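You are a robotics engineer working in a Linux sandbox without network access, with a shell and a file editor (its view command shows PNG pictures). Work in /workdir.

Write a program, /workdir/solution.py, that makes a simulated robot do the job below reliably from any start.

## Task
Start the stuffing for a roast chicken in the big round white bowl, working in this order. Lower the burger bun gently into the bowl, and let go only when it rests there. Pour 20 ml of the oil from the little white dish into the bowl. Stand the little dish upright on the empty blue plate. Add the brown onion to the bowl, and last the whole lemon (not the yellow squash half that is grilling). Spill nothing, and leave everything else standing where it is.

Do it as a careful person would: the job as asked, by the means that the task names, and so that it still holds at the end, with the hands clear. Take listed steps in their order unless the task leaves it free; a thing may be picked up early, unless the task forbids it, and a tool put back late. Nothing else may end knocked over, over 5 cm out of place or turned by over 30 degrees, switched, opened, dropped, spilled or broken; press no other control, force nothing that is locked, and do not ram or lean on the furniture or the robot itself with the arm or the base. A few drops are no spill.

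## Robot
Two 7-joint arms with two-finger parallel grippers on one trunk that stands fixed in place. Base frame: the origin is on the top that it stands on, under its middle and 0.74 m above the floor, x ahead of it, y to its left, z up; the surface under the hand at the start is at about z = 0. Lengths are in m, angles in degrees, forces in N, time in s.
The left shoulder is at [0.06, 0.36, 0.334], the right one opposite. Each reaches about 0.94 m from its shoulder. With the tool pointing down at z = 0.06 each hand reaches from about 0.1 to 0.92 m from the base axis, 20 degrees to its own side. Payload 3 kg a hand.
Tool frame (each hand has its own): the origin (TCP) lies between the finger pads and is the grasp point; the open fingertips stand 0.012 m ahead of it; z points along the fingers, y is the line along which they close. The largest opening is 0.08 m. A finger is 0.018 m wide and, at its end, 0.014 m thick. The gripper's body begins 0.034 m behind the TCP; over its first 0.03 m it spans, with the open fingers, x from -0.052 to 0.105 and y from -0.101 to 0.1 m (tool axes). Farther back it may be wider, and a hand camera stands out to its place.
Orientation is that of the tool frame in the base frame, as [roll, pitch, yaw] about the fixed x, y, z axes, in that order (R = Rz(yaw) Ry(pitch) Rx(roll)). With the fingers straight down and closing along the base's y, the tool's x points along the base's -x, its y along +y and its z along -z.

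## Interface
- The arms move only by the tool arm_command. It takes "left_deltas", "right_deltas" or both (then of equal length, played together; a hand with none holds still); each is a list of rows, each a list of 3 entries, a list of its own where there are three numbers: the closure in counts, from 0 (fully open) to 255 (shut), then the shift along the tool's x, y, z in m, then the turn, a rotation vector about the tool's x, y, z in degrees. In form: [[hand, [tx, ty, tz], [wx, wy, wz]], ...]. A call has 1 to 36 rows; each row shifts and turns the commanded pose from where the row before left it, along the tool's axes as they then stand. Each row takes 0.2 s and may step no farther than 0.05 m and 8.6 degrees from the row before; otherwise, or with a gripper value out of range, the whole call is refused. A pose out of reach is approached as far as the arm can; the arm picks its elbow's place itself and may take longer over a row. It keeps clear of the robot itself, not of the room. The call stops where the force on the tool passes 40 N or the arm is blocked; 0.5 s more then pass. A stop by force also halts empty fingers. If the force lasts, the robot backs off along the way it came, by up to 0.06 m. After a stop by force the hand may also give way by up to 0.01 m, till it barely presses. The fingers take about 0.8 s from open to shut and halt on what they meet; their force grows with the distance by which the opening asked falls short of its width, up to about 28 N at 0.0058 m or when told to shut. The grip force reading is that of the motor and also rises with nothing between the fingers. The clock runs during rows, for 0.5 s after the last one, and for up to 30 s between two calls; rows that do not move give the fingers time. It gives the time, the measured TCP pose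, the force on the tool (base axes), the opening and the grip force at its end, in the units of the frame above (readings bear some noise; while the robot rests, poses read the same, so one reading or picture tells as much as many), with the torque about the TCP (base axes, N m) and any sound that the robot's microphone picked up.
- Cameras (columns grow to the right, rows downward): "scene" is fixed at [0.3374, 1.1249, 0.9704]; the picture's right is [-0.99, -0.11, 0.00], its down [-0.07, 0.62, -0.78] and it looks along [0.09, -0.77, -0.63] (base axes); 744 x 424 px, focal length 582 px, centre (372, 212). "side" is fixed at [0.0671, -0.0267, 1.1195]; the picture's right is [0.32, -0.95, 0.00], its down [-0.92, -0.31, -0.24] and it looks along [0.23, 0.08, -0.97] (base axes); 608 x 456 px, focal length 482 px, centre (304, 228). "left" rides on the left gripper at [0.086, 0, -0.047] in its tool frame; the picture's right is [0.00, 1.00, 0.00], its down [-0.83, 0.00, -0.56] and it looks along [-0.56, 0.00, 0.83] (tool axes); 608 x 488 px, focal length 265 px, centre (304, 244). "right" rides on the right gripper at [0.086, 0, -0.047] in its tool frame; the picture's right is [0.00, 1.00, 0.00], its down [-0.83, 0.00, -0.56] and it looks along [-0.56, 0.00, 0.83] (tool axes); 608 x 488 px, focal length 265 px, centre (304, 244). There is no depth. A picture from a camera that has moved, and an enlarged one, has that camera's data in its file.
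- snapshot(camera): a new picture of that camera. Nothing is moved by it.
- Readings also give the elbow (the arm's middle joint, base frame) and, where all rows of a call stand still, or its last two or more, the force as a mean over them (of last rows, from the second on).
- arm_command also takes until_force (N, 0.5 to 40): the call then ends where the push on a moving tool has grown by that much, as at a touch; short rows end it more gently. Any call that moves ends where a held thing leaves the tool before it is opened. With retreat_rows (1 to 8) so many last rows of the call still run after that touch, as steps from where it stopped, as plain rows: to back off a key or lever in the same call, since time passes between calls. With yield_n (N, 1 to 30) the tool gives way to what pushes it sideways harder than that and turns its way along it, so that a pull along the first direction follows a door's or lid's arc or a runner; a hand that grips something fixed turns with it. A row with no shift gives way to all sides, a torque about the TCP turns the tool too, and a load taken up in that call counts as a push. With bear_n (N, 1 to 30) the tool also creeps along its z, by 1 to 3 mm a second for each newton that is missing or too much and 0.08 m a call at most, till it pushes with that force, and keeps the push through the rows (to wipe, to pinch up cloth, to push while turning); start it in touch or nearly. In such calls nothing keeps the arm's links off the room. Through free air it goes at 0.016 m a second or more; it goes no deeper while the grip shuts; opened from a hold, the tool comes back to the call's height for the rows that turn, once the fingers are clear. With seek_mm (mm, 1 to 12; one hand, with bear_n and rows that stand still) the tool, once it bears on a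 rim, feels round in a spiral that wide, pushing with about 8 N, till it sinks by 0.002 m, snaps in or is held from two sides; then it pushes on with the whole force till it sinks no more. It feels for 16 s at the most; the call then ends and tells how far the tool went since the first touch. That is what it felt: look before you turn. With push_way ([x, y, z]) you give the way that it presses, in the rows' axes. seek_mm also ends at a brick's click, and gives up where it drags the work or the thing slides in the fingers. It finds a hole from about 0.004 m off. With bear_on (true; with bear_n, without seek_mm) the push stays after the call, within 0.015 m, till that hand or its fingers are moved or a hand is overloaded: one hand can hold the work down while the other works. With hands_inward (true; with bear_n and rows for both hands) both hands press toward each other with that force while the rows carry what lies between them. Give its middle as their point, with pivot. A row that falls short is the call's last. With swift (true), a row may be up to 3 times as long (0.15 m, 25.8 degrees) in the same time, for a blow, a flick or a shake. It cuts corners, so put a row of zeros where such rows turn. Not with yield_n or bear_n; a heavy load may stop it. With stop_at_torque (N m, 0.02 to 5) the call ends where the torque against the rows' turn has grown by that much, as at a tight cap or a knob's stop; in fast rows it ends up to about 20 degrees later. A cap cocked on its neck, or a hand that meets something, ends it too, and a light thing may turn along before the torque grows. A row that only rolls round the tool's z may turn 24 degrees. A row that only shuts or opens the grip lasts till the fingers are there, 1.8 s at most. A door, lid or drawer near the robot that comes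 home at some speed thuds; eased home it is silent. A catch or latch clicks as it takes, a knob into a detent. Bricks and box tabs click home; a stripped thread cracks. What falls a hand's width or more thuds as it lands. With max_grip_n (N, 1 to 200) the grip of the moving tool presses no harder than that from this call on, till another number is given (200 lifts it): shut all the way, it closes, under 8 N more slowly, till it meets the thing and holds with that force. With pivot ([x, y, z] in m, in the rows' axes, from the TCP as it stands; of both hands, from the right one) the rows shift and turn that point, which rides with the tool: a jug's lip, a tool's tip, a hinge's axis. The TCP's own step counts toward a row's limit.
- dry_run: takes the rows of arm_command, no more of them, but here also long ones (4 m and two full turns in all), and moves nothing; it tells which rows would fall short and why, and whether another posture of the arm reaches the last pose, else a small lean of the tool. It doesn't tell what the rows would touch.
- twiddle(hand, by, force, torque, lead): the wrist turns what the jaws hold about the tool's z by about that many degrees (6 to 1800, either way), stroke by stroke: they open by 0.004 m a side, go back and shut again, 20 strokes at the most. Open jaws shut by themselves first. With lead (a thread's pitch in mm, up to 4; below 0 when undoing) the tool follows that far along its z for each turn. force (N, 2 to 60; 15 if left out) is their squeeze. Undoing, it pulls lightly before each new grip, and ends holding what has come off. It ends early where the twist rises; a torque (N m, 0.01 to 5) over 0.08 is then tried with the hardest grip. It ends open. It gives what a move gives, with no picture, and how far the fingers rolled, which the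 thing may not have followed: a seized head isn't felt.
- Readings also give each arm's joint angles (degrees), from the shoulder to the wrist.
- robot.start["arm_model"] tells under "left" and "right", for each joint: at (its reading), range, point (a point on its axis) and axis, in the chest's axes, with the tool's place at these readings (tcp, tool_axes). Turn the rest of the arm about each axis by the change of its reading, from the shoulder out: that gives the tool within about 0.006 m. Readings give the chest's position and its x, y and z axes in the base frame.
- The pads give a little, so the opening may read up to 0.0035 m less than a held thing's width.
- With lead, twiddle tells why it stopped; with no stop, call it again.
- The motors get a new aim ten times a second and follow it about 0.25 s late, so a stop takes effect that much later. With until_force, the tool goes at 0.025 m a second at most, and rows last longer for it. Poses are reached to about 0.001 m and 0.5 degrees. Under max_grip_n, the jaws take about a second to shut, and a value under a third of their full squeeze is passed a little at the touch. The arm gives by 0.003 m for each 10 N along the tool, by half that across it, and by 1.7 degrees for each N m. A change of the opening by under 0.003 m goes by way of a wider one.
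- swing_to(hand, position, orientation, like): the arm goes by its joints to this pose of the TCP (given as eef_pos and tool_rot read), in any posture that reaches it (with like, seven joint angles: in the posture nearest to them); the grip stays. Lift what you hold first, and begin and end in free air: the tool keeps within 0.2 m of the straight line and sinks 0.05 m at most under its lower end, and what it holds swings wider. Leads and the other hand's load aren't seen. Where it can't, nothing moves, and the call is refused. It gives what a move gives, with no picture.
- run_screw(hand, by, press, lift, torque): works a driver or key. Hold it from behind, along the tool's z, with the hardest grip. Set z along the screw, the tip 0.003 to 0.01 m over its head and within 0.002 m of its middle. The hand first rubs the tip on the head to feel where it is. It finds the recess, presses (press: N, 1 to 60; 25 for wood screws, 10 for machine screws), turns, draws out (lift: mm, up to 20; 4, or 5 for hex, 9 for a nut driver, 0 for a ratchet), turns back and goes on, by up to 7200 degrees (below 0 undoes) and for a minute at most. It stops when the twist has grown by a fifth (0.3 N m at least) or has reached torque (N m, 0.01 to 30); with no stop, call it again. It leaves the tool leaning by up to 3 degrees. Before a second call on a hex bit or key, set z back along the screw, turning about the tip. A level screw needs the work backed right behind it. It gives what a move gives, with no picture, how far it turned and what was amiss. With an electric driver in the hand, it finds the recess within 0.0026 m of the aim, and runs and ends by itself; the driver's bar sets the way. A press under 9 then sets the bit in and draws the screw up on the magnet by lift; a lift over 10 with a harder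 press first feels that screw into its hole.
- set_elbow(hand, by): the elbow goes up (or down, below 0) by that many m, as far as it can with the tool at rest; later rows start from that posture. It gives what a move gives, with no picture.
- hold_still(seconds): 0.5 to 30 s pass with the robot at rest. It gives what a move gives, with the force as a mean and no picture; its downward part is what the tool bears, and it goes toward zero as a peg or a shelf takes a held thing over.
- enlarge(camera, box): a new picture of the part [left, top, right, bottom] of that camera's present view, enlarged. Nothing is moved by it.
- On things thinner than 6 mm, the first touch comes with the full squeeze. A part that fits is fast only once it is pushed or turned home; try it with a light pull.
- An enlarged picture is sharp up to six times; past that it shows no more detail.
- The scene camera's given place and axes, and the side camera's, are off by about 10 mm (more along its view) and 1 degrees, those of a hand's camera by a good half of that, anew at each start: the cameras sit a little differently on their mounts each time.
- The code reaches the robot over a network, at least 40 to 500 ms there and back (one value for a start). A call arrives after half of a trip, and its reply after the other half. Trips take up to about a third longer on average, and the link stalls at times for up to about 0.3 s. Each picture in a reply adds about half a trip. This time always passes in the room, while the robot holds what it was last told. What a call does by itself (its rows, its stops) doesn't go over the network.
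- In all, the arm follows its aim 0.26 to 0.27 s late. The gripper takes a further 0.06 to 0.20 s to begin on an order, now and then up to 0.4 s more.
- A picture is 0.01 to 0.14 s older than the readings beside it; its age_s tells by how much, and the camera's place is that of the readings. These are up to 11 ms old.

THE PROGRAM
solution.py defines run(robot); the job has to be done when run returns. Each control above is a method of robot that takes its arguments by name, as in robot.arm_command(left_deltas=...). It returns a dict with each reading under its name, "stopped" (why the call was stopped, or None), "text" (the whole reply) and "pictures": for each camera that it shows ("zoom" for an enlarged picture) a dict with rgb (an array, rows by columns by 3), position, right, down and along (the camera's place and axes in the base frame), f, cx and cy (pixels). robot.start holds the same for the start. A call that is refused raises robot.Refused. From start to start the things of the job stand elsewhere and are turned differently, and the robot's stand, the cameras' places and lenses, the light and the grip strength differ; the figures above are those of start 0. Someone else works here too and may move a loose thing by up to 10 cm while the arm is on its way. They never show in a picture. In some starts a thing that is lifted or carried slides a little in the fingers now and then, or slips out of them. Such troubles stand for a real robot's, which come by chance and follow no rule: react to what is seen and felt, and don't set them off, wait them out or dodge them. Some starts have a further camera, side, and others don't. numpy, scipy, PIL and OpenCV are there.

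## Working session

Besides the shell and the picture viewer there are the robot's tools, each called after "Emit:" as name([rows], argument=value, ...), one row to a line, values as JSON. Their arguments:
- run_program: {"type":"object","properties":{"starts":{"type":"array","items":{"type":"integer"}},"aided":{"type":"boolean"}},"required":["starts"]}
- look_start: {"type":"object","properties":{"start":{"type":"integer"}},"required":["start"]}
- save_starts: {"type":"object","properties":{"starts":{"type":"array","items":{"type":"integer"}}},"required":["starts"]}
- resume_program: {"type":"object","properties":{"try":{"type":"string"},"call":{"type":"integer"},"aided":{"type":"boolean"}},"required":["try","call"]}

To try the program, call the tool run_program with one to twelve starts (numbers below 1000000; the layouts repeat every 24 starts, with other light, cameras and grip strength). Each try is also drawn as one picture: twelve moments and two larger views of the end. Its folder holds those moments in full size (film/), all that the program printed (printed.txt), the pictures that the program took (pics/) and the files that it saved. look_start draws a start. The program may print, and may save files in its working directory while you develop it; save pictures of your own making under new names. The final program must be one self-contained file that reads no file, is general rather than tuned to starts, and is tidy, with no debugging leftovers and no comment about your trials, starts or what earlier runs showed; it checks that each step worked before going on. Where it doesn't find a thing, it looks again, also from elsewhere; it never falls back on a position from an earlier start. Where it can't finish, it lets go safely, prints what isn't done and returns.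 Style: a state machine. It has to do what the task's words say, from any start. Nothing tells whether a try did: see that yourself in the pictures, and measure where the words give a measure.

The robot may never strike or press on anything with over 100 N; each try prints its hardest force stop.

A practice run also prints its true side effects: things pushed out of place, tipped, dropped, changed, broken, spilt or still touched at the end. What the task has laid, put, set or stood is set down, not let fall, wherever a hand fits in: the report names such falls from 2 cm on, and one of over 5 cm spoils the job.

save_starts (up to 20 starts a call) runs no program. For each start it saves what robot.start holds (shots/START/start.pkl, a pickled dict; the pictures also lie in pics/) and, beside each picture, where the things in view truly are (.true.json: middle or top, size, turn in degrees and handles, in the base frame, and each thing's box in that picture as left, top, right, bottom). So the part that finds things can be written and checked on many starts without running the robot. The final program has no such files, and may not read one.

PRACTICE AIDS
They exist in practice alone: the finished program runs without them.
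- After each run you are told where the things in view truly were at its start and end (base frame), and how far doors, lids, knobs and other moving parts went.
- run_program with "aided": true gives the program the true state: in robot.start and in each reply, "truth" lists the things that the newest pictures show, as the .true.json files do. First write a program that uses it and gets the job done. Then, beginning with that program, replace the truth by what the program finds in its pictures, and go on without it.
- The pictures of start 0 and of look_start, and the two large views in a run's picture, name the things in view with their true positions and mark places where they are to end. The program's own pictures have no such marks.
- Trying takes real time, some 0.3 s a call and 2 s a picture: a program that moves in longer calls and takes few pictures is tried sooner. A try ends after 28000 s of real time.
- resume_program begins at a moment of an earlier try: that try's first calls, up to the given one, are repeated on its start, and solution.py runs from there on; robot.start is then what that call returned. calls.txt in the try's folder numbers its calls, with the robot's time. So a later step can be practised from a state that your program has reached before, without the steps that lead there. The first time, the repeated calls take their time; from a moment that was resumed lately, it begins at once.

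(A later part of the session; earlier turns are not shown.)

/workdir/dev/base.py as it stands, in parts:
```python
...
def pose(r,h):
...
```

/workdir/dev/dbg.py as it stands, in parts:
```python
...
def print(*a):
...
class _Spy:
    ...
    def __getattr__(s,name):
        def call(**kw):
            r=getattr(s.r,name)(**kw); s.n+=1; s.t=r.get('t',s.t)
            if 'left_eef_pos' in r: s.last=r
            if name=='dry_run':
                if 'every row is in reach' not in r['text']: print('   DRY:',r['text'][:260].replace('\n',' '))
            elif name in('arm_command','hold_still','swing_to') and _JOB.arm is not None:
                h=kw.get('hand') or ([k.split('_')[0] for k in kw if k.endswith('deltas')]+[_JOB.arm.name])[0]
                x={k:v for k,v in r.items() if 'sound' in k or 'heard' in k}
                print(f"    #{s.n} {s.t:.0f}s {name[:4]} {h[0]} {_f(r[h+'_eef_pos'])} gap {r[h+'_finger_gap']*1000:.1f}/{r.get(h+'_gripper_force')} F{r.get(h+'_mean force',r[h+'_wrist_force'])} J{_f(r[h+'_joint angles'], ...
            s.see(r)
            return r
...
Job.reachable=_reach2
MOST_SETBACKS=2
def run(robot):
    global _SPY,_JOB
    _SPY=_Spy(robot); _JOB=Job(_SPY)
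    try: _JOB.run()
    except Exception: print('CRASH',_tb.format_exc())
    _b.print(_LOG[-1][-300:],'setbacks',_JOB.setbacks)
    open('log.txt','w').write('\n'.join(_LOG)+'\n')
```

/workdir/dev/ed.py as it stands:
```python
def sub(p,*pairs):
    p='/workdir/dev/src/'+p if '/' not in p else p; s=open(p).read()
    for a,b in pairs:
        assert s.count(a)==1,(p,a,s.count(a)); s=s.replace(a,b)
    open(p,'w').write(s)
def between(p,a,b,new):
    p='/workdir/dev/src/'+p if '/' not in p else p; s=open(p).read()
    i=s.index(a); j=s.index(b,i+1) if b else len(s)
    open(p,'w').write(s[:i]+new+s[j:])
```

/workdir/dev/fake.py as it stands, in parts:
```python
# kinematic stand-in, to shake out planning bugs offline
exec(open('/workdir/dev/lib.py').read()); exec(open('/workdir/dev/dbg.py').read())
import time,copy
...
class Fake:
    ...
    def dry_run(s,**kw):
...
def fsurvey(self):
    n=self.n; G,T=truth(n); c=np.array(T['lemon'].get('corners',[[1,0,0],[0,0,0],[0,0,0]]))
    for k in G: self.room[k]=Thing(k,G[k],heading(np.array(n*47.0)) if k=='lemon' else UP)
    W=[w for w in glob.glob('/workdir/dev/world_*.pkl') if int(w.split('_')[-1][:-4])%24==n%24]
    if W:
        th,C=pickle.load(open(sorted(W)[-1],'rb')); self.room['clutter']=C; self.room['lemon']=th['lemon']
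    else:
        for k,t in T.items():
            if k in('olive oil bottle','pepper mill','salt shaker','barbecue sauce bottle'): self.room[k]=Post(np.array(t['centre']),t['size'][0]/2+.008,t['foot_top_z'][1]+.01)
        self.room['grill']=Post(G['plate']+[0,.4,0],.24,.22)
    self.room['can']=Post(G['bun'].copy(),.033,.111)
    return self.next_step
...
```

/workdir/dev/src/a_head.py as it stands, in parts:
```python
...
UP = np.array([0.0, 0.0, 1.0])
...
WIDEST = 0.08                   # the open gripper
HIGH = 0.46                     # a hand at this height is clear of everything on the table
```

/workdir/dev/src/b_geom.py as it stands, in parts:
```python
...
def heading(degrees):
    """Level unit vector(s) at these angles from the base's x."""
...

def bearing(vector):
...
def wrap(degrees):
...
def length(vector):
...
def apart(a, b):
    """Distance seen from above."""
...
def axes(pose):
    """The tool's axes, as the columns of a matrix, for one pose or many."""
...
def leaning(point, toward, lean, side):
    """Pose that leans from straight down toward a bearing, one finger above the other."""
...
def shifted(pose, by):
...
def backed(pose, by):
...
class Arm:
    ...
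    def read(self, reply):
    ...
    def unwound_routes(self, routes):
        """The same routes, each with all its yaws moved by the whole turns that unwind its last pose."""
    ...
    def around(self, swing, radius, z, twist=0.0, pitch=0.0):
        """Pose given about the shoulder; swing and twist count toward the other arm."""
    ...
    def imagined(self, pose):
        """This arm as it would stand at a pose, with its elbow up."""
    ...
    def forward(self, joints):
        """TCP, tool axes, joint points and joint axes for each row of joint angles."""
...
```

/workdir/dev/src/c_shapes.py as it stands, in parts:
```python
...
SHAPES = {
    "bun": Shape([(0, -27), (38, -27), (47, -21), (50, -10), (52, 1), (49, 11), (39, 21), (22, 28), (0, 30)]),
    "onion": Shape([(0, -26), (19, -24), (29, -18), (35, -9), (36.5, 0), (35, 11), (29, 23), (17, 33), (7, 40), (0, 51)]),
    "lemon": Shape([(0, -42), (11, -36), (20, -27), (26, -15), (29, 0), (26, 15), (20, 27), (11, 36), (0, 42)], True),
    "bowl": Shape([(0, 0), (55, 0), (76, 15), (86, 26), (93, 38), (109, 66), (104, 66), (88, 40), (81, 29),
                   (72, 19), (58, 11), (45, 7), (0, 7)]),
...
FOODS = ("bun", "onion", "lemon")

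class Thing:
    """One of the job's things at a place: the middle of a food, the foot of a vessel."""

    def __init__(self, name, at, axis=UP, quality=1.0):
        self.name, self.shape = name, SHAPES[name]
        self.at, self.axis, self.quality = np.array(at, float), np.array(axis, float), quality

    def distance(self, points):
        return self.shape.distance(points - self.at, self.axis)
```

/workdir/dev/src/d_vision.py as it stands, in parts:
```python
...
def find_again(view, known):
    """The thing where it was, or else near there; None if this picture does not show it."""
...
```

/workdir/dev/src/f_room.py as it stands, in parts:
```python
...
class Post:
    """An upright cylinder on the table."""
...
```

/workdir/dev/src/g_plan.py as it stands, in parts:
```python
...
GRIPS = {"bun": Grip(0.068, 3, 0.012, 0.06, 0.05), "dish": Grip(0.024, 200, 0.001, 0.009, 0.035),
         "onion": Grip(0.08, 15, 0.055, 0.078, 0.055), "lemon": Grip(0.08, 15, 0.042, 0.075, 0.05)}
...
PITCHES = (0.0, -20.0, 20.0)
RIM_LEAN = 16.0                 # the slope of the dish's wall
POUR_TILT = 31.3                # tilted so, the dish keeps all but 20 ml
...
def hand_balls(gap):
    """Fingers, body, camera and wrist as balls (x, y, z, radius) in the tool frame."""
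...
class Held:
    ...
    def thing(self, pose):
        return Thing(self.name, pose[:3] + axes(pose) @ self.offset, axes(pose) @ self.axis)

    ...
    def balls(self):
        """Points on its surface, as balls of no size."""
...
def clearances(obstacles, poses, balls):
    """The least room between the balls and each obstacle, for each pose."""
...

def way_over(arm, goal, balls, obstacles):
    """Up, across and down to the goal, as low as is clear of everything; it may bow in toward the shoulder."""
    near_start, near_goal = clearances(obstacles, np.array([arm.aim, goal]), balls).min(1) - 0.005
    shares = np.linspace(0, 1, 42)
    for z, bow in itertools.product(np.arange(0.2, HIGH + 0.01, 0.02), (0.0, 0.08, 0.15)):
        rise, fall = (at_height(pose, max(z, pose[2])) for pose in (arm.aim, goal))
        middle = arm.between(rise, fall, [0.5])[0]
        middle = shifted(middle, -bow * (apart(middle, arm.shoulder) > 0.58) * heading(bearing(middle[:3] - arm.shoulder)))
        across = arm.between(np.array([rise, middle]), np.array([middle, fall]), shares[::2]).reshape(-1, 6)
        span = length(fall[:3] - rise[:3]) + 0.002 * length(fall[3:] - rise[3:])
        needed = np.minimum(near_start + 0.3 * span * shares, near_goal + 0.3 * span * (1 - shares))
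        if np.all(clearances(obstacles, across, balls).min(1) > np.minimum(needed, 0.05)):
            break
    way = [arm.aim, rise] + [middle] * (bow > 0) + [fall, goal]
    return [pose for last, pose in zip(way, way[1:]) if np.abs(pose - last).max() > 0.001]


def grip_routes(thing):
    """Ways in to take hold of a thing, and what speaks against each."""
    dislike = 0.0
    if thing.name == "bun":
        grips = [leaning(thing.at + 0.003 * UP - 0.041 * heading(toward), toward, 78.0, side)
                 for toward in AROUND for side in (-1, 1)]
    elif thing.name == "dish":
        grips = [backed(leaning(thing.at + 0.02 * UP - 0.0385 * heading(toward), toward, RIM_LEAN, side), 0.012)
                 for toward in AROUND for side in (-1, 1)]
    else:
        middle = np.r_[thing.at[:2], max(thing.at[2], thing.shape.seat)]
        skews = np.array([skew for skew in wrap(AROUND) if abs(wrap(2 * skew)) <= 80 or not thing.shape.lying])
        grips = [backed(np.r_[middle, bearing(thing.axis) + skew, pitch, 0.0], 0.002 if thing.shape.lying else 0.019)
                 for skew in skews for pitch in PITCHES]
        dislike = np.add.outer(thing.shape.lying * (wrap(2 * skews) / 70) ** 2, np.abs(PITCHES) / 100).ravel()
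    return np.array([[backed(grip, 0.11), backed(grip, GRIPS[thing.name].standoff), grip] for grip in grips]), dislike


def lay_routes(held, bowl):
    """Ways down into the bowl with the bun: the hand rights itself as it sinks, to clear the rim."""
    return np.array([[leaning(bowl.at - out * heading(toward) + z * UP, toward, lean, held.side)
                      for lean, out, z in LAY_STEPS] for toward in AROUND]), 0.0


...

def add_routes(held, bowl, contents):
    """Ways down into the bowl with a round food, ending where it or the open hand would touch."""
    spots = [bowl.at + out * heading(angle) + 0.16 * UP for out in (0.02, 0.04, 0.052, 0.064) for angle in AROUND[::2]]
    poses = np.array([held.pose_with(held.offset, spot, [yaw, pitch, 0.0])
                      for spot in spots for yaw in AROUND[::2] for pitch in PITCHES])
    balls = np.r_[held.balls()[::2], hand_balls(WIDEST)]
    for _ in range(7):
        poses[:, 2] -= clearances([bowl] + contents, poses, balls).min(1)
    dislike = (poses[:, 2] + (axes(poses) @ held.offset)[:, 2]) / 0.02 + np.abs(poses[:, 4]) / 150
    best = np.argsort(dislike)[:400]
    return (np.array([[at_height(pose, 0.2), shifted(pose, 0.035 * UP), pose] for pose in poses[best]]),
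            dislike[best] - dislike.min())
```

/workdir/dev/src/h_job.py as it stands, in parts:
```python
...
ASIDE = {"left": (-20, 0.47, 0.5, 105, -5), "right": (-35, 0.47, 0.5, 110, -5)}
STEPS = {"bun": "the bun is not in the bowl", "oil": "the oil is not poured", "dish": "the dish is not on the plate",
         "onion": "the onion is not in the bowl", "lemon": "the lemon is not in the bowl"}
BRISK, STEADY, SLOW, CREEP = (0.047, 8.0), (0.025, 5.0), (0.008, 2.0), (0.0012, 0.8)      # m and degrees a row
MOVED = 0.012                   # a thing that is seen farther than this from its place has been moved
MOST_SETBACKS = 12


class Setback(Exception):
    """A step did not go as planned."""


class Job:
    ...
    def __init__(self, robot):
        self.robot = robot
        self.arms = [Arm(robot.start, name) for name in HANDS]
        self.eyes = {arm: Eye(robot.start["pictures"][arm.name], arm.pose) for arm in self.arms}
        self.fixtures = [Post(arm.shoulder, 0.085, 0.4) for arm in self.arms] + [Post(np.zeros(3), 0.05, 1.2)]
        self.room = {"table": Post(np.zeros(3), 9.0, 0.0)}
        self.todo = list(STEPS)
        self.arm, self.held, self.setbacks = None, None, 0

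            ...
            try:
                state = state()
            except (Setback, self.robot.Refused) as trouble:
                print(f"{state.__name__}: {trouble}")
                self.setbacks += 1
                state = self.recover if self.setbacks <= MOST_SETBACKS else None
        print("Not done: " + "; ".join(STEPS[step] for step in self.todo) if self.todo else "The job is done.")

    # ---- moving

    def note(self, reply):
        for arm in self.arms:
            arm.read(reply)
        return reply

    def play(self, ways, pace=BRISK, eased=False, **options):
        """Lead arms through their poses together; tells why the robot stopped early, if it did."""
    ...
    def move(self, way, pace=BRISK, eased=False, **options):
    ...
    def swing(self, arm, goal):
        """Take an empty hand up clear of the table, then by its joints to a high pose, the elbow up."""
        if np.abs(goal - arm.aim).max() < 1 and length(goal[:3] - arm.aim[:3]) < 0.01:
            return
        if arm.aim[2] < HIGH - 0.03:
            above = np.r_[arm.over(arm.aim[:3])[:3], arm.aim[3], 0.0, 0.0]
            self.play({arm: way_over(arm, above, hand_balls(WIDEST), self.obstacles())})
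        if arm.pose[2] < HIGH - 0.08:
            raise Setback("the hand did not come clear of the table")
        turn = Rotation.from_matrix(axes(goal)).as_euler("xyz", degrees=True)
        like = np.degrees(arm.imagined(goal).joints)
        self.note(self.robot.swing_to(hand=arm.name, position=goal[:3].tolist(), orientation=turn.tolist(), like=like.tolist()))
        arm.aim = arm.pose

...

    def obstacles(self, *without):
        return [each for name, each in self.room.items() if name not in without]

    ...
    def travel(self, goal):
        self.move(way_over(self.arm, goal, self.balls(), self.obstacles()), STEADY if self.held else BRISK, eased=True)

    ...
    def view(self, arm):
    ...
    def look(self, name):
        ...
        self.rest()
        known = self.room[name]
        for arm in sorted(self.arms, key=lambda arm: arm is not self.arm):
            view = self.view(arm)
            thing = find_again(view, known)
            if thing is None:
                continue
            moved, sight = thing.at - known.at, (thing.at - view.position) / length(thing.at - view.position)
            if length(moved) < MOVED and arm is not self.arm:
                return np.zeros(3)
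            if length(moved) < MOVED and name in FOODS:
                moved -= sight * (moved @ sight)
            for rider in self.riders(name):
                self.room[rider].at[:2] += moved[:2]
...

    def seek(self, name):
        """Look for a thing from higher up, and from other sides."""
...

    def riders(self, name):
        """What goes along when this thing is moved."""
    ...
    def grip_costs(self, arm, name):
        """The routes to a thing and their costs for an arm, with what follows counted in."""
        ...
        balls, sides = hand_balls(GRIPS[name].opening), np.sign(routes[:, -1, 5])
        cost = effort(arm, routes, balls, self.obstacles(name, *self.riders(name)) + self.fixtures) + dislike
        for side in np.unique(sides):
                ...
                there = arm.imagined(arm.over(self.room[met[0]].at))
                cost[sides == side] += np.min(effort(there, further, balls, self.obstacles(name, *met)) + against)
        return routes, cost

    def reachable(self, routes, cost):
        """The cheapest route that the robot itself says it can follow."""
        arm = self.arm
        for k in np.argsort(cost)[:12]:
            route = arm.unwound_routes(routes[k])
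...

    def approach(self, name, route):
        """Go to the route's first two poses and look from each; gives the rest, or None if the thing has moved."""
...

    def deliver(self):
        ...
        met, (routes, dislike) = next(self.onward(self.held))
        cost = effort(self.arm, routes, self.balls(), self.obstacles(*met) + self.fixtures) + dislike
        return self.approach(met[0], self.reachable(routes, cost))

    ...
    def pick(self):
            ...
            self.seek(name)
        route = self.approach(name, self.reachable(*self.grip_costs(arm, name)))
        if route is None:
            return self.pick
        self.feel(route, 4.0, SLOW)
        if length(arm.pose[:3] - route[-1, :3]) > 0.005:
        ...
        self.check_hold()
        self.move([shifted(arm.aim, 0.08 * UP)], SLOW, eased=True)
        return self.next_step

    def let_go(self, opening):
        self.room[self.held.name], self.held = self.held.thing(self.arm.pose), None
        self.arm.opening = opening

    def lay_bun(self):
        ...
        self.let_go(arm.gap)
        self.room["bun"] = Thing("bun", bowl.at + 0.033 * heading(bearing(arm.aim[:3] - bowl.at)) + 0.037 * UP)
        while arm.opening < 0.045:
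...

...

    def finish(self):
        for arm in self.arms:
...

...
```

```bash
cd /workdir && python3 - <<'E'
exec(open('/workdir/dev/ed.py').read())
between('c_shapes.py','class Thing',None,'''class Thing:
    """One of the job's things at a place: the middle of a food, the foot of a vessel."""

    def __init__(self, name, at, axis=UP, quality=1.0, doubt=0.002):
        self.name, self.shape = name, SHAPES[name]
        self.at, self.axis, self.quality = np.array(at, float), np.array(axis, float), quality
        self.spread = doubt ** 2 * np.eye(3)

    def distance(self, points):
        return self.shape.distance(points - self.at, self.axis)

    def take_in(self, seen, camera):
        """Bring the place up to date with a sighting, which is unsure of a food's distance; tells the change."""
        sight, change = seen.at - camera, seen.at - self.at
        noise = (0.0005 + 0.005 * length(sight)) ** 2 * np.eye(3) + (self.name in FOODS) * np.outer(sight, sight) / 30 ** 2
        spread = self.spread + 0.0015 ** 2 * np.eye(3)
        if change @ np.linalg.solve(spread + noise, change) > 12:
            spread = np.diag([0.05, 0.05, 0.015]) ** 2
        gain = spread @ np.linalg.inv(spread + noise)
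        self.at, self.spread = self.at + gain @ change, spread - gain @ spread
        self.axis, self.quality = seen.axis, seen.quality
        return gain @ change
''')
open('dev/src/f_room.py','a').write('''

class Rod:
    """A round bar with round ends."""

    def __init__(self, a, b, radius):
        self.a, self.along, self.radius = a, b - a, radius

    def distance(self, points):
        share = np.clip((points - self.a) @ self.along / (self.along @ self.along), 0, 1)
        return length(points - self.a - share[..., None] * self.along) - self.radius


def robot_parts(arm, other):
    """What one arm's hand has to keep clear of: both columns, the mast and the links of the other arm."""
    _, _, (points,), (hinges,) = other.forward(other.joints[None])
    return [Rod(arm.shoulder * [1, 1, 0], arm.shoulder, 0.08), Rod(np.zeros(3), 1.2 * UP, 0.05),
            Rod(other.shoulder * [1, 1, 0], points[3], 0.08), Rod(points[3], points[4], 0.08),
            Rod(other.shoulder - 0.075 * hinges[1], other.shoulder + 0.075 * hinges[1], 0.08)]
''')
between('g_plan.py','def way_over','def lay_routes','''def way_over(arm, goal, balls, obstacles):
    """Up, across and down to the goal, as low as is clear; it may bow inward and slant away from the other arm."""
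    def raised(pose):
        away = pose[:3] - arm.shoulder * [1, -1, 1]
        rise = max(0.0, z - pose[2])
        return shifted(pose, rise * UP + slant * min(rise, 0.12) * (length(away[:2]) < 0.32) * heading(bearing(away)))

    near_start, near_goal = clearances(obstacles, np.array([arm.aim, goal]), balls) - 0.005
    tried = []
    for z, bow, slant in itertools.product(np.arange(0.2, HIGH + 0.02, 0.03), (0.0, 0.08, 0.15), (0.0, 0.5, 1.0)):
        middle = arm.between(raised(arm.aim), raised(goal), [0.5])[0]
        middle[:3] -= bow * (apart(middle, arm.shoulder) > 0.58) * heading(bearing(middle[:3] - arm.shoulder))
        way = np.array([arm.aim, raised(arm.aim), middle, raised(goal), goal])
        poses = arm.between(way[:-1], way[1:], np.linspace(0, 1, 12)).reshape(-1, 6)
        steps = np.diff(poses, axis=0, prepend=poses[:1])
        gone = np.cumsum(length(steps[:, :2]) + 0.002 * length(steps[:, 3:]))[:, None]
        needed = np.minimum(near_start + 0.2 * gone, near_goal + 0.2 * (gone[-1] - gone))
        lack = np.max(np.minimum(needed, 0.045) - clearances(obstacles, poses, balls))
        tried.append((max(lack, 0.0) + 0.02 * z, way if bow else np.delete(way, 2, 0)))
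        if lack <= 0:
            break
    way = min(tried, key=lambda each: each[0])[1]
    return [pose for last, pose in zip(way, way[1:]) if np.abs(pose - last).max() > 0.001]


def grip_routes(thing):
    """Ways in to take hold of a thing, and what speaks against each."""
    middle = np.r_[thing.at[:2], thing.shape.seat if thing.at[2] < thing.shape.seat + 0.01 else thing.at[2]]
    if thing.name == "bun":
        grips = [(leaning(middle + 0.003 * UP - 0.041 * heading(toward), toward, 78.0, side), 0.0)
                 for toward in AROUND for side in (-1, 1)]
    elif thing.name == "dish":
        grips = [(backed(leaning(middle + 0.02 * UP - 0.0385 * heading(toward), toward, RIM_LEAN, side), 0.012), 0.0)
                 for toward in AROUND for side in (-1, 1)]
    elif thing.name == "onion":
        grips = [(backed(np.r_[middle, yaw, pitch, 0.0], back), 100 * (back - 0.007))
                 for yaw in AROUND for pitch, back in ONION_GRIPS]
    else:
        grips = [(backed(np.r_[middle, bearing(thing.axis) + skew, pitch, 0.0], 0.002),
                  (wrap(2 * skew) / 70) ** 2 + abs(pitch) / 100)
                 for skew in AROUND if abs(wrap(2 * skew)) <= 80 for pitch in PITCHES]
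    routes = [[backed(grip, 0.11), backed(grip, GRIPS[thing.name].standoff), grip] for grip, _ in grips]
    return np.array(routes), np.array([dislike for _, dislike in grips])


''')
sub('g_plan.py',('RIM_LEAN = 16.0 ','ONION_GRIPS = ((42.0, 0.007), (32.0, 0.011), (-22.0, 0.015), (0.0, 0.018))     # pitch, and how far back its tip keeps the hand\nRIM_LEAN = 16.0 '),
 ('def add_routes(held, bowl, contents):','def add_routes(held, bowl, contents):'),
 ('hand_balls(WIDEST)]','hand_balls(min(WIDEST, 2 * held.shape.radius + 0.01))]'))
between('h_job.py','MOST_SETBACKS = 12','class Setback','MOST_STATES = 50\n\n\n')
between('h_job.py','        self.fixtures = [Post','    # ---- moving','''        aside = [arm.imagined(arm.around(*ASIDE[arm.name])) for arm in self.arms]
        self.robot_parts = {arm.name: robot_parts(arm, other) for arm, other in zip(self.arms, aside[::-1])}
        self.room = {"table": Post(np.zeros(3), 9.0, 0.0)}
        self.todo, self.failed_grips = list(STEPS), []
        self.arm, self.held = None, None

    def run(self):
        state = self.survey
        for turn in range(MOST_STATES + 1):
            try:
                state = self.give_up() if turn == MOST_STATES else state()
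            except (Setback, self.robot.Refused) as trouble:
                print(f"{state.__name__}: {trouble}")
                state = self.recover
            if state is None:
                break
        print("Not done: " + "; ".join(STEPS[step] for step in self.todo) if self.todo else "The job is done.")

''')
sub('h_job.py',
('''    def obstacles(self, *without):
        return [each for name, each in self.room.items() if name not in without]''','''    def obstacles(self, arm, *without):
        return [each for name, each in self.room.items() if name not in without] + self.robot_parts[arm.name]'''),
('hand_balls(WIDEST), self.obstacles())','hand_balls(WIDEST), self.obstacles(arm))'),
('self.move(way_over(self.arm, goal, self.balls(), self.obstacles()), STEADY if self.held else BRISK, eased=True)','way = way_over(self.arm, goal, self.balls(), self.obstacles(self.arm))\n        self.move(way, STEADY if self.held else BRISK, eased=True)'),
('self.obstacles(name, *self.riders(name)) + self.fixtures) + dislike','''self.obstacles(arm, name, *self.riders(name))) + dislike
        for failed in self.failed_grips:
            cost += np.exp(-length(routes[:, 0, :3] - failed[:3]) / 0.05 - np.abs(wrap(routes[:, 0, 3] - failed[3])) / 40)'''),
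('self.obstacles(name, *met))','self.obstacles(arm, name, *met))'),
('self.obstacles(*met) + self.fixtures)','self.obstacles(self.arm, *met))'),
('''        route = self.approach(name, self.reachable(*self.grip_costs(arm, name)))
        if route is None:
            return self.pick
''','''        planned = self.reachable(*self.grip_costs(arm, name))
        route = self.approach(name, planned)
        if route is None:
            return self.pick
        self.failed_grips.append(planned[0])
'''),
('''        self.move([shifted(arm.aim, 0.08 * UP)], SLOW, eased=True)
''','''        self.move([shifted(arm.aim, 0.08 * UP)], SLOW, eased=True)
        self.failed_grips.clear()
'''),
('''        self.room[self.held.name], self.held = self.held.thing(self.arm.pose), None''','''        self.room[self.held.name], self.held = self.held.thing(self.arm.pose), None'''),
('+ 0.037 * UP)','+ 0.036 * UP, doubt=0.01)'),
('''    def finish(self):''','''    def give_up(self):
        return None

    def finish(self):'''),
)
sub('g_plan.py',('axes(pose) @ self.axis)','axes(pose) @ self.axis, doubt=0.01)'))
between('h_job.py','            view = self.view(arm)\n            thing = find_again','    def seek','''            view = self.view(arm)
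            seen = find_again(view, known)
            if seen:
                moved = known.take_in(seen, view.position)
                for rider in self.riders(name):
                    self.room[rider].at[:2] += moved[:2]
                return moved
        return None

''')
between('h_job.py','        arm = self.arm\n        for k in np.argsort','    def approach','''        arm, cost = self.arm, cost.copy()
        for _ in range(10):
            route = arm.unwound_routes(routes[cost.argmin()])
            if cost.min() > 8:
                break
            way = way_over(arm, route[0], self.balls(), self.obstacles(arm)) + list(route[1:])
            rows = arm.rows(arm.aim, way, arm.opening, 0.12, 24.0)[:36]
            if "every row is in reach" in self.robot.dry_run(**{arm.name + "_deltas": rows})["text"]:
                return route
            cost += 2 * np.exp(-(length(wrap(routes[:, 0, 3:] - route[0, 3:])) / 25) ** 2)
        raise Setback("no way there is clear and in reach")

''')
sub('/workdir/dev/dbg.py',("MOST_SETBACKS=2\n","MOST_STATES=26\n"),
 ("            r=getattr(s.r,name)(**kw);","            if s.n>420 or s.t>1100: raise RuntimeError('practice cap')\n            r=getattr(s.r,name)(**kw);"),
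 ("'setbacks',_JOB.setbacks)","'setbacks',sum(l.startswith('== recover') for l in _LOG))"))
E
python3 - <<'E'
p='/workdir/dev/fake.py'; s=open(p).read()
s=s.replace("self.room['lemon']=th['lemon']","self.room['lemon']=Thing('lemon',th['lemon'].at,th['lemon'].axis)")
open(p,'w').write(s)
E
(timeout 560 python3 dev/fake.py 0 2 3 7 8 12 13 > dev/f1.txt 2>&1 &  timeout 560 python3 dev/fake.py 15 16 18 20 21 1 9 > dev/f2.txt 2>&1; wait); cat dev/f1.txt dev/f2.txt | grep -E 'plan|MISS|DRY|: |done|###|real|Error' | sed 's/   plan //; s/best //; s/took [0-9.]* end //' | tr '\n' '|' | sed 's/######/\n#/g'
```

```text
# 0|left 0.07 (313,188,141) (-10,0,78)|left 0.05 (562,-162,71) (-100,0,30)|right 0.37 (397,-179,32) (-20,0,-16)|right 0.06 (586,-152,145) (70,0,15)|right 0.02 (538,210,41) (90,0,-16)|right 0.72 (247,363,35) (-40,32,0)|right 0.31 (668,-190,54) (-40,0,0)|left 0.43 (235,-107,31) (0,0,0)|left 0.29 (645,-126,64) (-100,-20,0)|The job is done.|sim t 216 real 37|
# 2|right 0.07 (346,97,141) (40,0,78)|right 0.06 (589,-208,71) (-40,0,30)|left 0.82 (236,-276,32) (-200,0,16)|left 0.33 (585,-171,145) (-60,0,-15)|left 0.25 (559,74,41) (-30,0,16)|right 1.14 (267,334,31) (260,42,0)|right 0.72 (672,-146,56) (180,20,0)|left 0.48 (399,-212,31) (-123,0,0)|left 0.35 (617,-112,60) (-60,-20,0)|The job is done.|sim t 227 real 42|
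# 3|left 0.04 (313,138,141) (-10,0,78)|left 0.03 (488,-166,71) (-50,0,30)|left 0.34 (281,-224,32) (10,0,16)|left 0.04 (504,-153,145) (-50,0,-15)|left 0.01 (548,133,41) (-50,0,16)|left 0.91 (259,407,31) (-70,42,0)|   MISS left 0.027 (2,-14,10,174,-44,51,-21)|   DRY: short|   DRY: short|   DRY: short|   DRY: short|   DRY: short|   DRY: short|   DRY: short|   DRY: short|   DRY: short|   DRY: short|add: no way there is clear and in reach|   MISS left 0.024 (17,-34,4,173,-30,73,-33)|left 0.36 (581,-111,51) (0,0,0)|left 0.22 (197,-60,31) (-39,0,0)|left 0.07 (541,-78,61) (-80,0,0)|The job is done.|sim t 205 real 46|
# 7|left 0.05 (306,139,141) (-20,0,78)|left 0.04 (577,-163,71) (-80,0,30)|right 0.36 (442,-320,32) (-10,0,-16)|right 0.07 (598,-159,145) (100,0,15)|right 0.00 (539,153,41) (100,0,-16)|right 0.32 (233,365,31) (-50,42,0)|right 0.33 (686,-153,52) (-20,0,0)|right 0.25 (418,-70,31) (-17,0,0)|right 0.10 (660,-108,62) (80,0,0)|The job is done.|sim t 215 real 43|
# 8|right 0.07 (346,97,141) (40,0,78)|right 0.05 (585,-222,71) (-40,0,30)|left 1.41 (280,-372,32) (-180,0,16)|   DRY: short|left 1.17 (571,-160,145) (-80,0,-15)|left 0.02 (548,83,41) (-50,0,16)|right 6.04 (259,402,40) (70,-22,0)|right 0.51 (627,-130,60) (40,-20,0)|left 0.75 (336,-171,31) (-128,0,0)|left 0.61 (596,-133,66) (-40,-20,0)|The job is done.|sim t 222 real 51|
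# 12|left 0.06 (320,87,141) (0,0,78)|left 0.04 (509,-196,71) (-70,0,30)|left 0.42 (349,-299,32) (-210,0,16)|left 0.10 (526,-175,145) (-80,0,-15)|left 0.03 (553,78,41) (-40,0,16)|right 1.38 (283,240,44) (260,0,0)|right 0.24 (604,-143,64) (240,0,0)|left 0.52 (293,-201,31) (-14,0,0)|left 0.37 (624,-198,63) (-40,-20,0)|The job is done.|sim t 220 real 44|
# 13|left 0.07 (320,87,141) (0,0,78)|left 0.06 (578,-182,71) (-100,0,30)|left 3.37 (221,-266,32) (-200,0,16)|left 2.98 (616,-149,145) (-130,0,-15)|left 0.06 (541,96,41) (-70,0,16)|right 0.51 (176,227,31) (-10,42,0)|right 0.33 (684,-210,52) (-40,0,0)|right 0.50 (383,-220,31) (127,0,0)|right 0.14 (661,-237,64) (120,0,0)|The job is done.|sim t 218 real 41|
# 15|right 0.07 (401,202,141) (50,0,78)|right 0.05 (622,-170,71) (-30,0,30)|left 0.42 (278,-383,32) (-170,0,16)|left 0.14 (612,-134,145) (-50,0,-15)|left 0.00 (598,183,41) (-50,0,16)|left 0.65 (336,424,31) (110,42,0)|left 0.47 (677,-75,53) (40,0,0)|left 1.18 (349,142,31) (-47,20,0)|left 0.07 (625,-75,59) (-40,0,0)|The job is done.|sim t 219 real 43|
# 16|right 0.07 (351,152,141) (50,0,78)|right 0.05 (554,-171,71) (-30,0,30)|left 0.30 (330,-101,32) (-60,0,16)|left 0.03 (553,-145,145) (-40,0,-15)|left 0.04 (559,124,41) (-30,0,16)|right 0.95 (192,224,35) (230,32,0)|right 0.40 (592,-70,53) (100,0,0)|left 0.25 (394,-209,31) (13,0,0)|left 0.08 (632,-103,61) (0,0,0)|The job is done.|sim t 218 real 45|
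# 18|left 0.04 (363,88,141) (-10,0,78)|left 0.04 (490,-190,71) (-60,0,30)|left 0.43 (359,-366,32) (-200,0,16)|left 0.08 (508,-179,145) (-60,0,-15)|left 0.00 (594,89,41) (-60,0,16)|right 0.31 (253,388,31) (-50,42,0)|right 0.34 (589,-143,52) (0,0,0)|left 0.19 (295,-250,31) (-54,0,0)|left 0.06 (549,-110,62) (-80,0,0)|The job is done.|sim t 218 real 36|
# 20|right 0.07 (351,52,141) (50,0,78)|right 0.02 (573,-282,71) (70,0,30)|left 0.62 (293,-253,32) (-50,0,-16)|left 0.24 (539,-197,145) (-50,0,15)|left 0.03 (622,60,41) (-90,0,-16)|right 0.39 (249,267,31) (-50,42,0)|right 0.43 (478,-229,51) (120,0,0)|left 0.34 (299,-125,31) (-140,0,0)|left 0.15 (469,-280,61) (-140,0,0)|The job is done.|sim t 220 real 43|
# 21|left 0.05 (306,139,141) (-20,0,78)|left 0.03 (525,-120,71) (-70,0,30)|left 0.32 (396,-288,32) (-80,0,16)|left 0.01 (545,-113,145) (-70,0,-15)|left 0.01 (541,146,41) (-70,0,16)|right 0.34 (218,352,31) (-30,42,0)|right 0.33 (632,-100,51) (-20,0,0)|left 0.21 (284,-210,31) (-93,0,0)|left 0.06 (606,-55,61) (-100,0,0)|The job is done.|sim t 212 real 39|
# 1|left 0.04 (370,137,141) (0,0,78)|left 0.04 (522,-156,71) (-60,0,30)|left 0.32 (222,-172,32) (-130,0,16)|left 0.05 (540,-145,145) (-60,0,-15)|left 0.01 (594,139,41) (-60,0,16)|left 0.62 (329,425,31) (-90,42,0)|left 0.37 (621,-109,52) (0,0,0)|right 0.25 (255,75,31) (96,0,0)|right 0.05 (581,-76,62) (100,0,0)|The job is done.|sim t 214 real 40|
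# 9|left 0.06 (370,187,141) (0,0,78)|left 0.05 (612,-147,71) (-70,0,30)|right 0.35 (432,-56,32) (30,0,-16)|right 0.05 (632,-140,145) (110,0,15)|right 0.02 (591,196,41) (110,0,-16)|left 0.97 (316,362,31) (90,42,0)|left 0.66 (693,-80,57) (80,20,0)|right 0.27 (258,104,31) (125,0,0)|right 0.07 (716,-145,61) (140,0,0)|The job is done.|sim t 221 real 37|
```

```bash
cd /workdir; wc -l dev/src/*.py dev/dbg.py; cat dev/src/a_head.py dev/src/b_geom.py dev/src/c_shapes.py
```

```text
   21 dev/src/a_head.py
  161 dev/src/b_geom.py
   71 dev/src/c_shapes.py
  245 dev/src/d_vision.py
   57 dev/src/e_mount.py
   71 dev/src/f_room.py
  155 dev/src/g_plan.py
  384 dev/src/h_job.py
   68 dev/dbg.py
 1233 total
"""Start the stuffing: bun into the bowl, 20 ml of oil, dish onto the plate, then onion and lemon.

A pose is [x, y, z, yaw, pitch, roll] of the tool; with all three angles zero the fingers point
straight down and close along the base's y. Lengths are in m, angles in degrees.
"""
import copy
import itertools
from collections import namedtuple

import cv2
import numpy as np
from scipy import ndimage
from scipy.optimize import least_squares
from scipy.spatial.transform import Rotation

HANDS = ("left", "right")
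UP = np.array([0.0, 0.0, 1.0])
DOWNWARD = np.diag([-1.0, 1.0, -1.0])
WIDEST = 0.08                   # the open gripper
HIGH = 0.46                     # a hand at this height is clear of everything on the table


# ---------------------------------------------------------------- geometry

def heading(degrees):
    """Level unit vector(s) at these angles from the base's x."""
    angle = np.radians(degrees)
    return np.stack([np.cos(angle), np.sin(angle), np.zeros_like(angle)], -1)


def bearing(vector):
    return np.degrees(np.arctan2(vector[..., 1], vector[..., 0]))


def wrap(degrees):
    return (degrees + 180.0) % 360.0 - 180.0


def length(vector):
    return np.linalg.norm(vector, axis=-1)


def apart(a, b):
    """Distance seen from above."""
    return length(np.asarray(a)[..., :2] - np.asarray(b)[..., :2])


def axes(pose):
    """The tool's axes, as the columns of a matrix, for one pose or many."""
    angles = np.reshape(pose[..., 3:], (-1, 3))
    turn = Rotation.from_euler("ZYX", angles, degrees=True).as_matrix()
    return (turn @ DOWNWARD).reshape(pose.shape[:-1] + (3, 3))


def leaning(point, toward, lean, side):
    """Pose that leans from straight down toward a bearing, one finger above the other."""
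    return np.r_[point, toward - 90.0 * side, 0.0, lean * side]


def shifted(pose, by):
    return np.r_[pose[:3] + by, pose[3:]]


def at_height(pose, z):
    return np.r_[pose[:2], z, pose[3:]]


def backed(pose, by):
    return shifted(pose, -by * axes(pose)[:, 2])


class Arm:
    """One arm: its kinematics, its latest readings and what it was last told."""

    def __init__(self, start, name):
        model, chest = start["arm_model"][name], np.array(start["chest position"])
        self.name = name
        self.rest = np.radians(model["at"])
        self.low, self.high = np.radians(model["range"]).T
        self.pivots = np.array(model["point"]) + chest
        self.hinges = np.array(model["axis"]) / length(np.array(model["axis"]))[:, None]
        self.rest_tcp = np.array(model["tcp"]) + chest
        self.rest_axes = np.array(model["tool_axes"]).T
        self.shoulder = self.pivots[0]
        self.inward = -np.sign(self.shoulder[1])
        self.opening = WIDEST
        self.read(start)
        self.aim = self.pose

    def read(self, reply):
        turn = Rotation.from_euler("xyz", reply[self.name + "_tool_rot"], degrees=True)
        angles = Rotation.from_matrix(turn.as_matrix() @ DOWNWARD).as_euler("ZYX", degrees=True)
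        self.pose = self.unwound(np.r_[reply[self.name + "_eef_pos"], angles])
        self.joints = np.radians(reply[self.name + "_joint angles"])
        self.gap = reply[self.name + "_finger_gap"]

    def unwound(self, pose):
        """The same pose(s), with the yaw counted within the turn that the wrist can make."""
        pose = np.array(pose, float)
        middle = bearing(pose[..., :3] - self.shoulder) + 45.0 * self.inward
        pose[..., 3] = middle + wrap(pose[..., 3] - middle)
        return pose

    def unwound_routes(self, routes):
        """The same routes, each with all its yaws moved by the whole turns that unwind its last pose."""
        routes = np.array(routes, float)
        routes[..., 3] += (self.unwound(routes) - routes)[..., -1:, 3]
        return routes

    def around(self, swing, radius, z, twist=0.0, pitch=0.0):
        """Pose given about the shoulder; swing and twist count toward the other arm."""
        point = self.shoulder + radius * heading(swing * self.inward)
        return np.r_[point[:2], z, (swing + twist) * self.inward, pitch, 0.0]

    def over(self, point, pitch=20.0):
        """A high pose, well within reach, whose camera looks down on a point."""
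        swing = np.clip(bearing(point - self.shoulder) * self.inward, -45.0, 62.0)
        return self.around(swing, np.clip(apart(point, self.shoulder), 0.4, 0.62), HIGH, pitch=pitch)

    def imagined(self, pose):
        """This arm as it would stand at a pose, with its elbow up."""
        arm, swing = copy.copy(self), bearing(pose[:3] - self.shoulder) * self.inward
        plain = np.radians([[swing, 0.0, 0.0, 105.0, 0.0, 70.0, swing - pose[3] * self.inward]])
        arm.aim, arm.joints = pose, self.follow(plain, pose[None], 10)[0][0]
        return arm

    def between(self, a, b, shares):
        """Poses on the way from a to b, which curves round the shoulder as the arm does."""
        a, b, shares = a[..., None, :], b[..., None, :], np.asarray(shares)[:, None]
        way = a + shares * (b - a)
        from_a, from_b = a[..., :3] - self.shoulder, b[..., :3] - self.shoulder
        swing = bearing(from_a) + shares[:, 0] * (bearing(from_b) - bearing(from_a))
        radius = length(from_a[..., :2]) + shares[:, 0] * (length(from_b[..., :2]) - length(from_a[..., :2]))
        way[..., :2] = (self.shoulder + radius[..., None] * heading(swing))[..., :2]
        return way

    def forward(self, joints):
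        """TCP, tool axes, joint points and joint axes for each row of joint angles."""
        turn, shift = np.tile(np.eye(3), (len(joints), 1, 1)), np.zeros((len(joints), 3))
        points, hinges = [], []
        for k, (pivot, hinge) in enumerate(zip(self.pivots, self.hinges)):
            points.append(turn @ pivot + shift)
            hinges.append(turn @ hinge)
            turn = turn @ Rotation.from_rotvec(np.outer(joints[:, k] - self.rest[k], hinge)).as_matrix()
            shift = points[-1] - turn @ pivot
        return turn @ self.rest_tcp + shift, turn @ self.rest_axes, np.stack(points, 1), np.stack(hinges, 1)

    def follow(self, joints, poses, rounds=4):
        """Joint angles that reach the poses from the given ones, and by how much they miss."""
        wanted = axes(poses)
        middle, half = (self.low + self.high) / 2, (self.high - self.low) / 2
        for k in range(rounds + 1):
            tcp, tool, points, hinges = self.forward(joints)
            twist = Rotation.from_matrix(wanted @ tool.transpose(0, 2, 1)).as_rotvec()
            error = np.concatenate([poses[:, :3] - tcp, 0.3 * twist], 1)
            if k == rounds:
                return joints, length(error), points
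            effect = np.concatenate([np.cross(hinges, tcp[:, None] - points), 0.3 * hinges], 2)
            ease = -0.1 * ((joints - middle) / half) ** 5 * (k < rounds - 2)
            left = error - np.einsum("nji,nj->ni", effect, ease)
            gain = np.linalg.solve(effect.transpose(0, 2, 1) @ effect + 2e-4 * np.eye(6), left[..., None])
            step = ease + (effect @ gain)[..., 0]
            step *= np.minimum(1.0, 0.35 / (np.abs(step).max(1, keepdims=True) + 1e-9))
            joints = np.clip(joints + step, self.low, self.high)

    def rows(self, start, poses, opening, stride, twist, eased=False):
        """Rows for arm_command that lead from start through the poses."""
        closure = int(round(255 * (1 - np.clip(opening / WIDEST, 0, 1))))
        way = start[None]
        for pose in poses:
            fine = self.between(way[-1], pose, np.linspace(0, 1, 21))
            turns = Rotation.from_matrix(axes(fine))
            need = 20 * max(length(np.diff(fine[:, :3], axis=0)).max() / stride,
                            np.degrees((turns[:-1].inv() * turns[1:]).magnitude()).max() / twist)
            speeds = np.ones(int(need) + 1)
            if eased:
                speeds = np.r_[0.2, 0.5, 0.8, speeds[3:], 0.8, 0.5, 0.2]
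            way = np.r_[way, self.between(way[-1], pose, np.cumsum(speeds) / speeds.sum())]
        turns = Rotation.from_matrix(axes(way))
        shifts = turns[:-1].inv().apply(np.diff(way[:, :3], axis=0))
        twists = (turns[:-1].inv() * turns[1:]).as_rotvec(degrees=True)
        return [[closure, s.tolist(), t.tolist()] for s, t in zip(shifts, twists)]


# ---------------------------------------------------------------- the things

class Shape:
    """A solid of revolution, from its outline as (radius, height) in mm."""

    SPAN, GRAIN = 0.2, 0.001

    def __init__(self, outline, lying=False):
        self.outline = np.array(outline) / 1000.0
        self.lying = lying
        self.radius = self.outline[:, 0].max()
        self.seat = self.radius if lying else -self.outline[:, 1].min()
        grid = np.stack(np.meshgrid(np.arange(0, self.SPAN, self.GRAIN),
                                    np.arange(-self.SPAN, self.SPAN, self.GRAIN), indexing="ij"), -1)
        self.table, inside = np.full(grid.shape[:2], np.inf), np.zeros(grid.shape[:2], bool)
        for a, b in zip(self.outline[:-1], self.outline[1:]):
            share = np.clip((grid - a) @ (b - a) / ((b - a) @ (b - a)), 0, 1)
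            self.table = np.minimum(self.table, length(grid - a - share[..., None] * (b - a)))
            if a[1] != b[1]:
                crossing = a[0] + (grid[..., 1] - a[1]) * (b[0] - a[0]) / (b[1] - a[1])
                inside ^= ((a[1] > grid[..., 1]) != (b[1] > grid[..., 1])) & (grid[..., 0] < crossing)
        self.table[inside] *= -1

    def distance(self, offsets, axis):
        """Signed distance from the surface, for points given from the shape's origin."""
        height = (offsets * axis).sum(-1)
        radius = np.sqrt(np.maximum((offsets * offsets).sum(-1) - height ** 2, 0))
        cells = np.stack([radius, height + self.SPAN]) / self.GRAIN
        return ndimage.map_coordinates(self.table, cells, order=1, mode="nearest")


SHAPES = {
    "bun": Shape([(0, -27), (38, -27), (47, -21), (50, -10), (52, 1), (49, 11), (39, 21), (22, 28), (0, 30)]),
    "onion": Shape([(0, -26), (19, -24), (29, -18), (35, -9), (36.5, 0), (35, 11), (29, 23), (17, 33), (7, 40), (0, 51)]),
    "lemon": Shape([(0, -42), (11, -36), (20, -27), (26, -15), (29, 0), (26, 15), (20, 27), (11, 36), (0, 42)], True),
    "bowl": Shape([(0, 0), (55, 0), (76, 15), (86, 26), (93, 38), (109, 66), (104, 66), (88, 40), (81, 29),
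                   (72, 19), (58, 11), (45, 7), (0, 7)]),
    "dish": Shape([(0, 0), (24, 0), (32, 7), (37, 12), (41, 22), (42, 30), (0, 30)]),
    "plate": Shape([(0, 0), (75, 0), (134, 20), (134, 25), (95, 20), (70, 9), (0, 9)]),
}
HUES = {"bun": (14, 42, 0.36), "onion": (14, 38, 0.42), "lemon": (39, 64, 0.5),
        "plate": (200, 235, 0.38), "dish": (40, 75, 0.19)}       # lowest and highest hue, least saturation
WARMTH = {"bun": 0.35, "onion": 0.25, "lemon": 0.55}              # least red over blue, as a share of white
RIMS = {"bowl": (0.1065, 0.065), "dish": (0.0405, 0.030), "plate": (0.134, 0.024)}     # radius, height
FOODS = ("bun", "onion", "lemon")


class Thing:
    """One of the job's things at a place: the middle of a food, the foot of a vessel."""

    def __init__(self, name, at, axis=UP, quality=1.0, doubt=0.002):
        self.name, self.shape = name, SHAPES[name]
        self.at, self.axis, self.quality = np.array(at, float), np.array(axis, float), quality
        self.spread = doubt ** 2 * np.eye(3)

    def distance(self, points):
        return self.shape.distance(points - self.at, self.axis)

    def take_in(self, seen, camera):
        """Bring the place up to date with a sighting, which is unsure of a food's distance; tells the change."""
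        sight, change = seen.at - camera, seen.at - self.at
        noise = (0.0005 + 0.005 * length(sight)) ** 2 * np.eye(3) + (self.name in FOODS) * np.outer(sight, sight) / 30 ** 2
        spread = self.spread + 0.0015 ** 2 * np.eye(3)
        if change @ np.linalg.solve(spread + noise, change) > 12:
            spread = np.diag([0.05, 0.05, 0.015]) ** 2
        gain = spread @ np.linalg.inv(spread + noise)
        self.at, self.spread = self.at + gain @ change, spread - gain @ spread
        self.axis, self.quality = seen.axis, seen.quality
        return gain @ change
```

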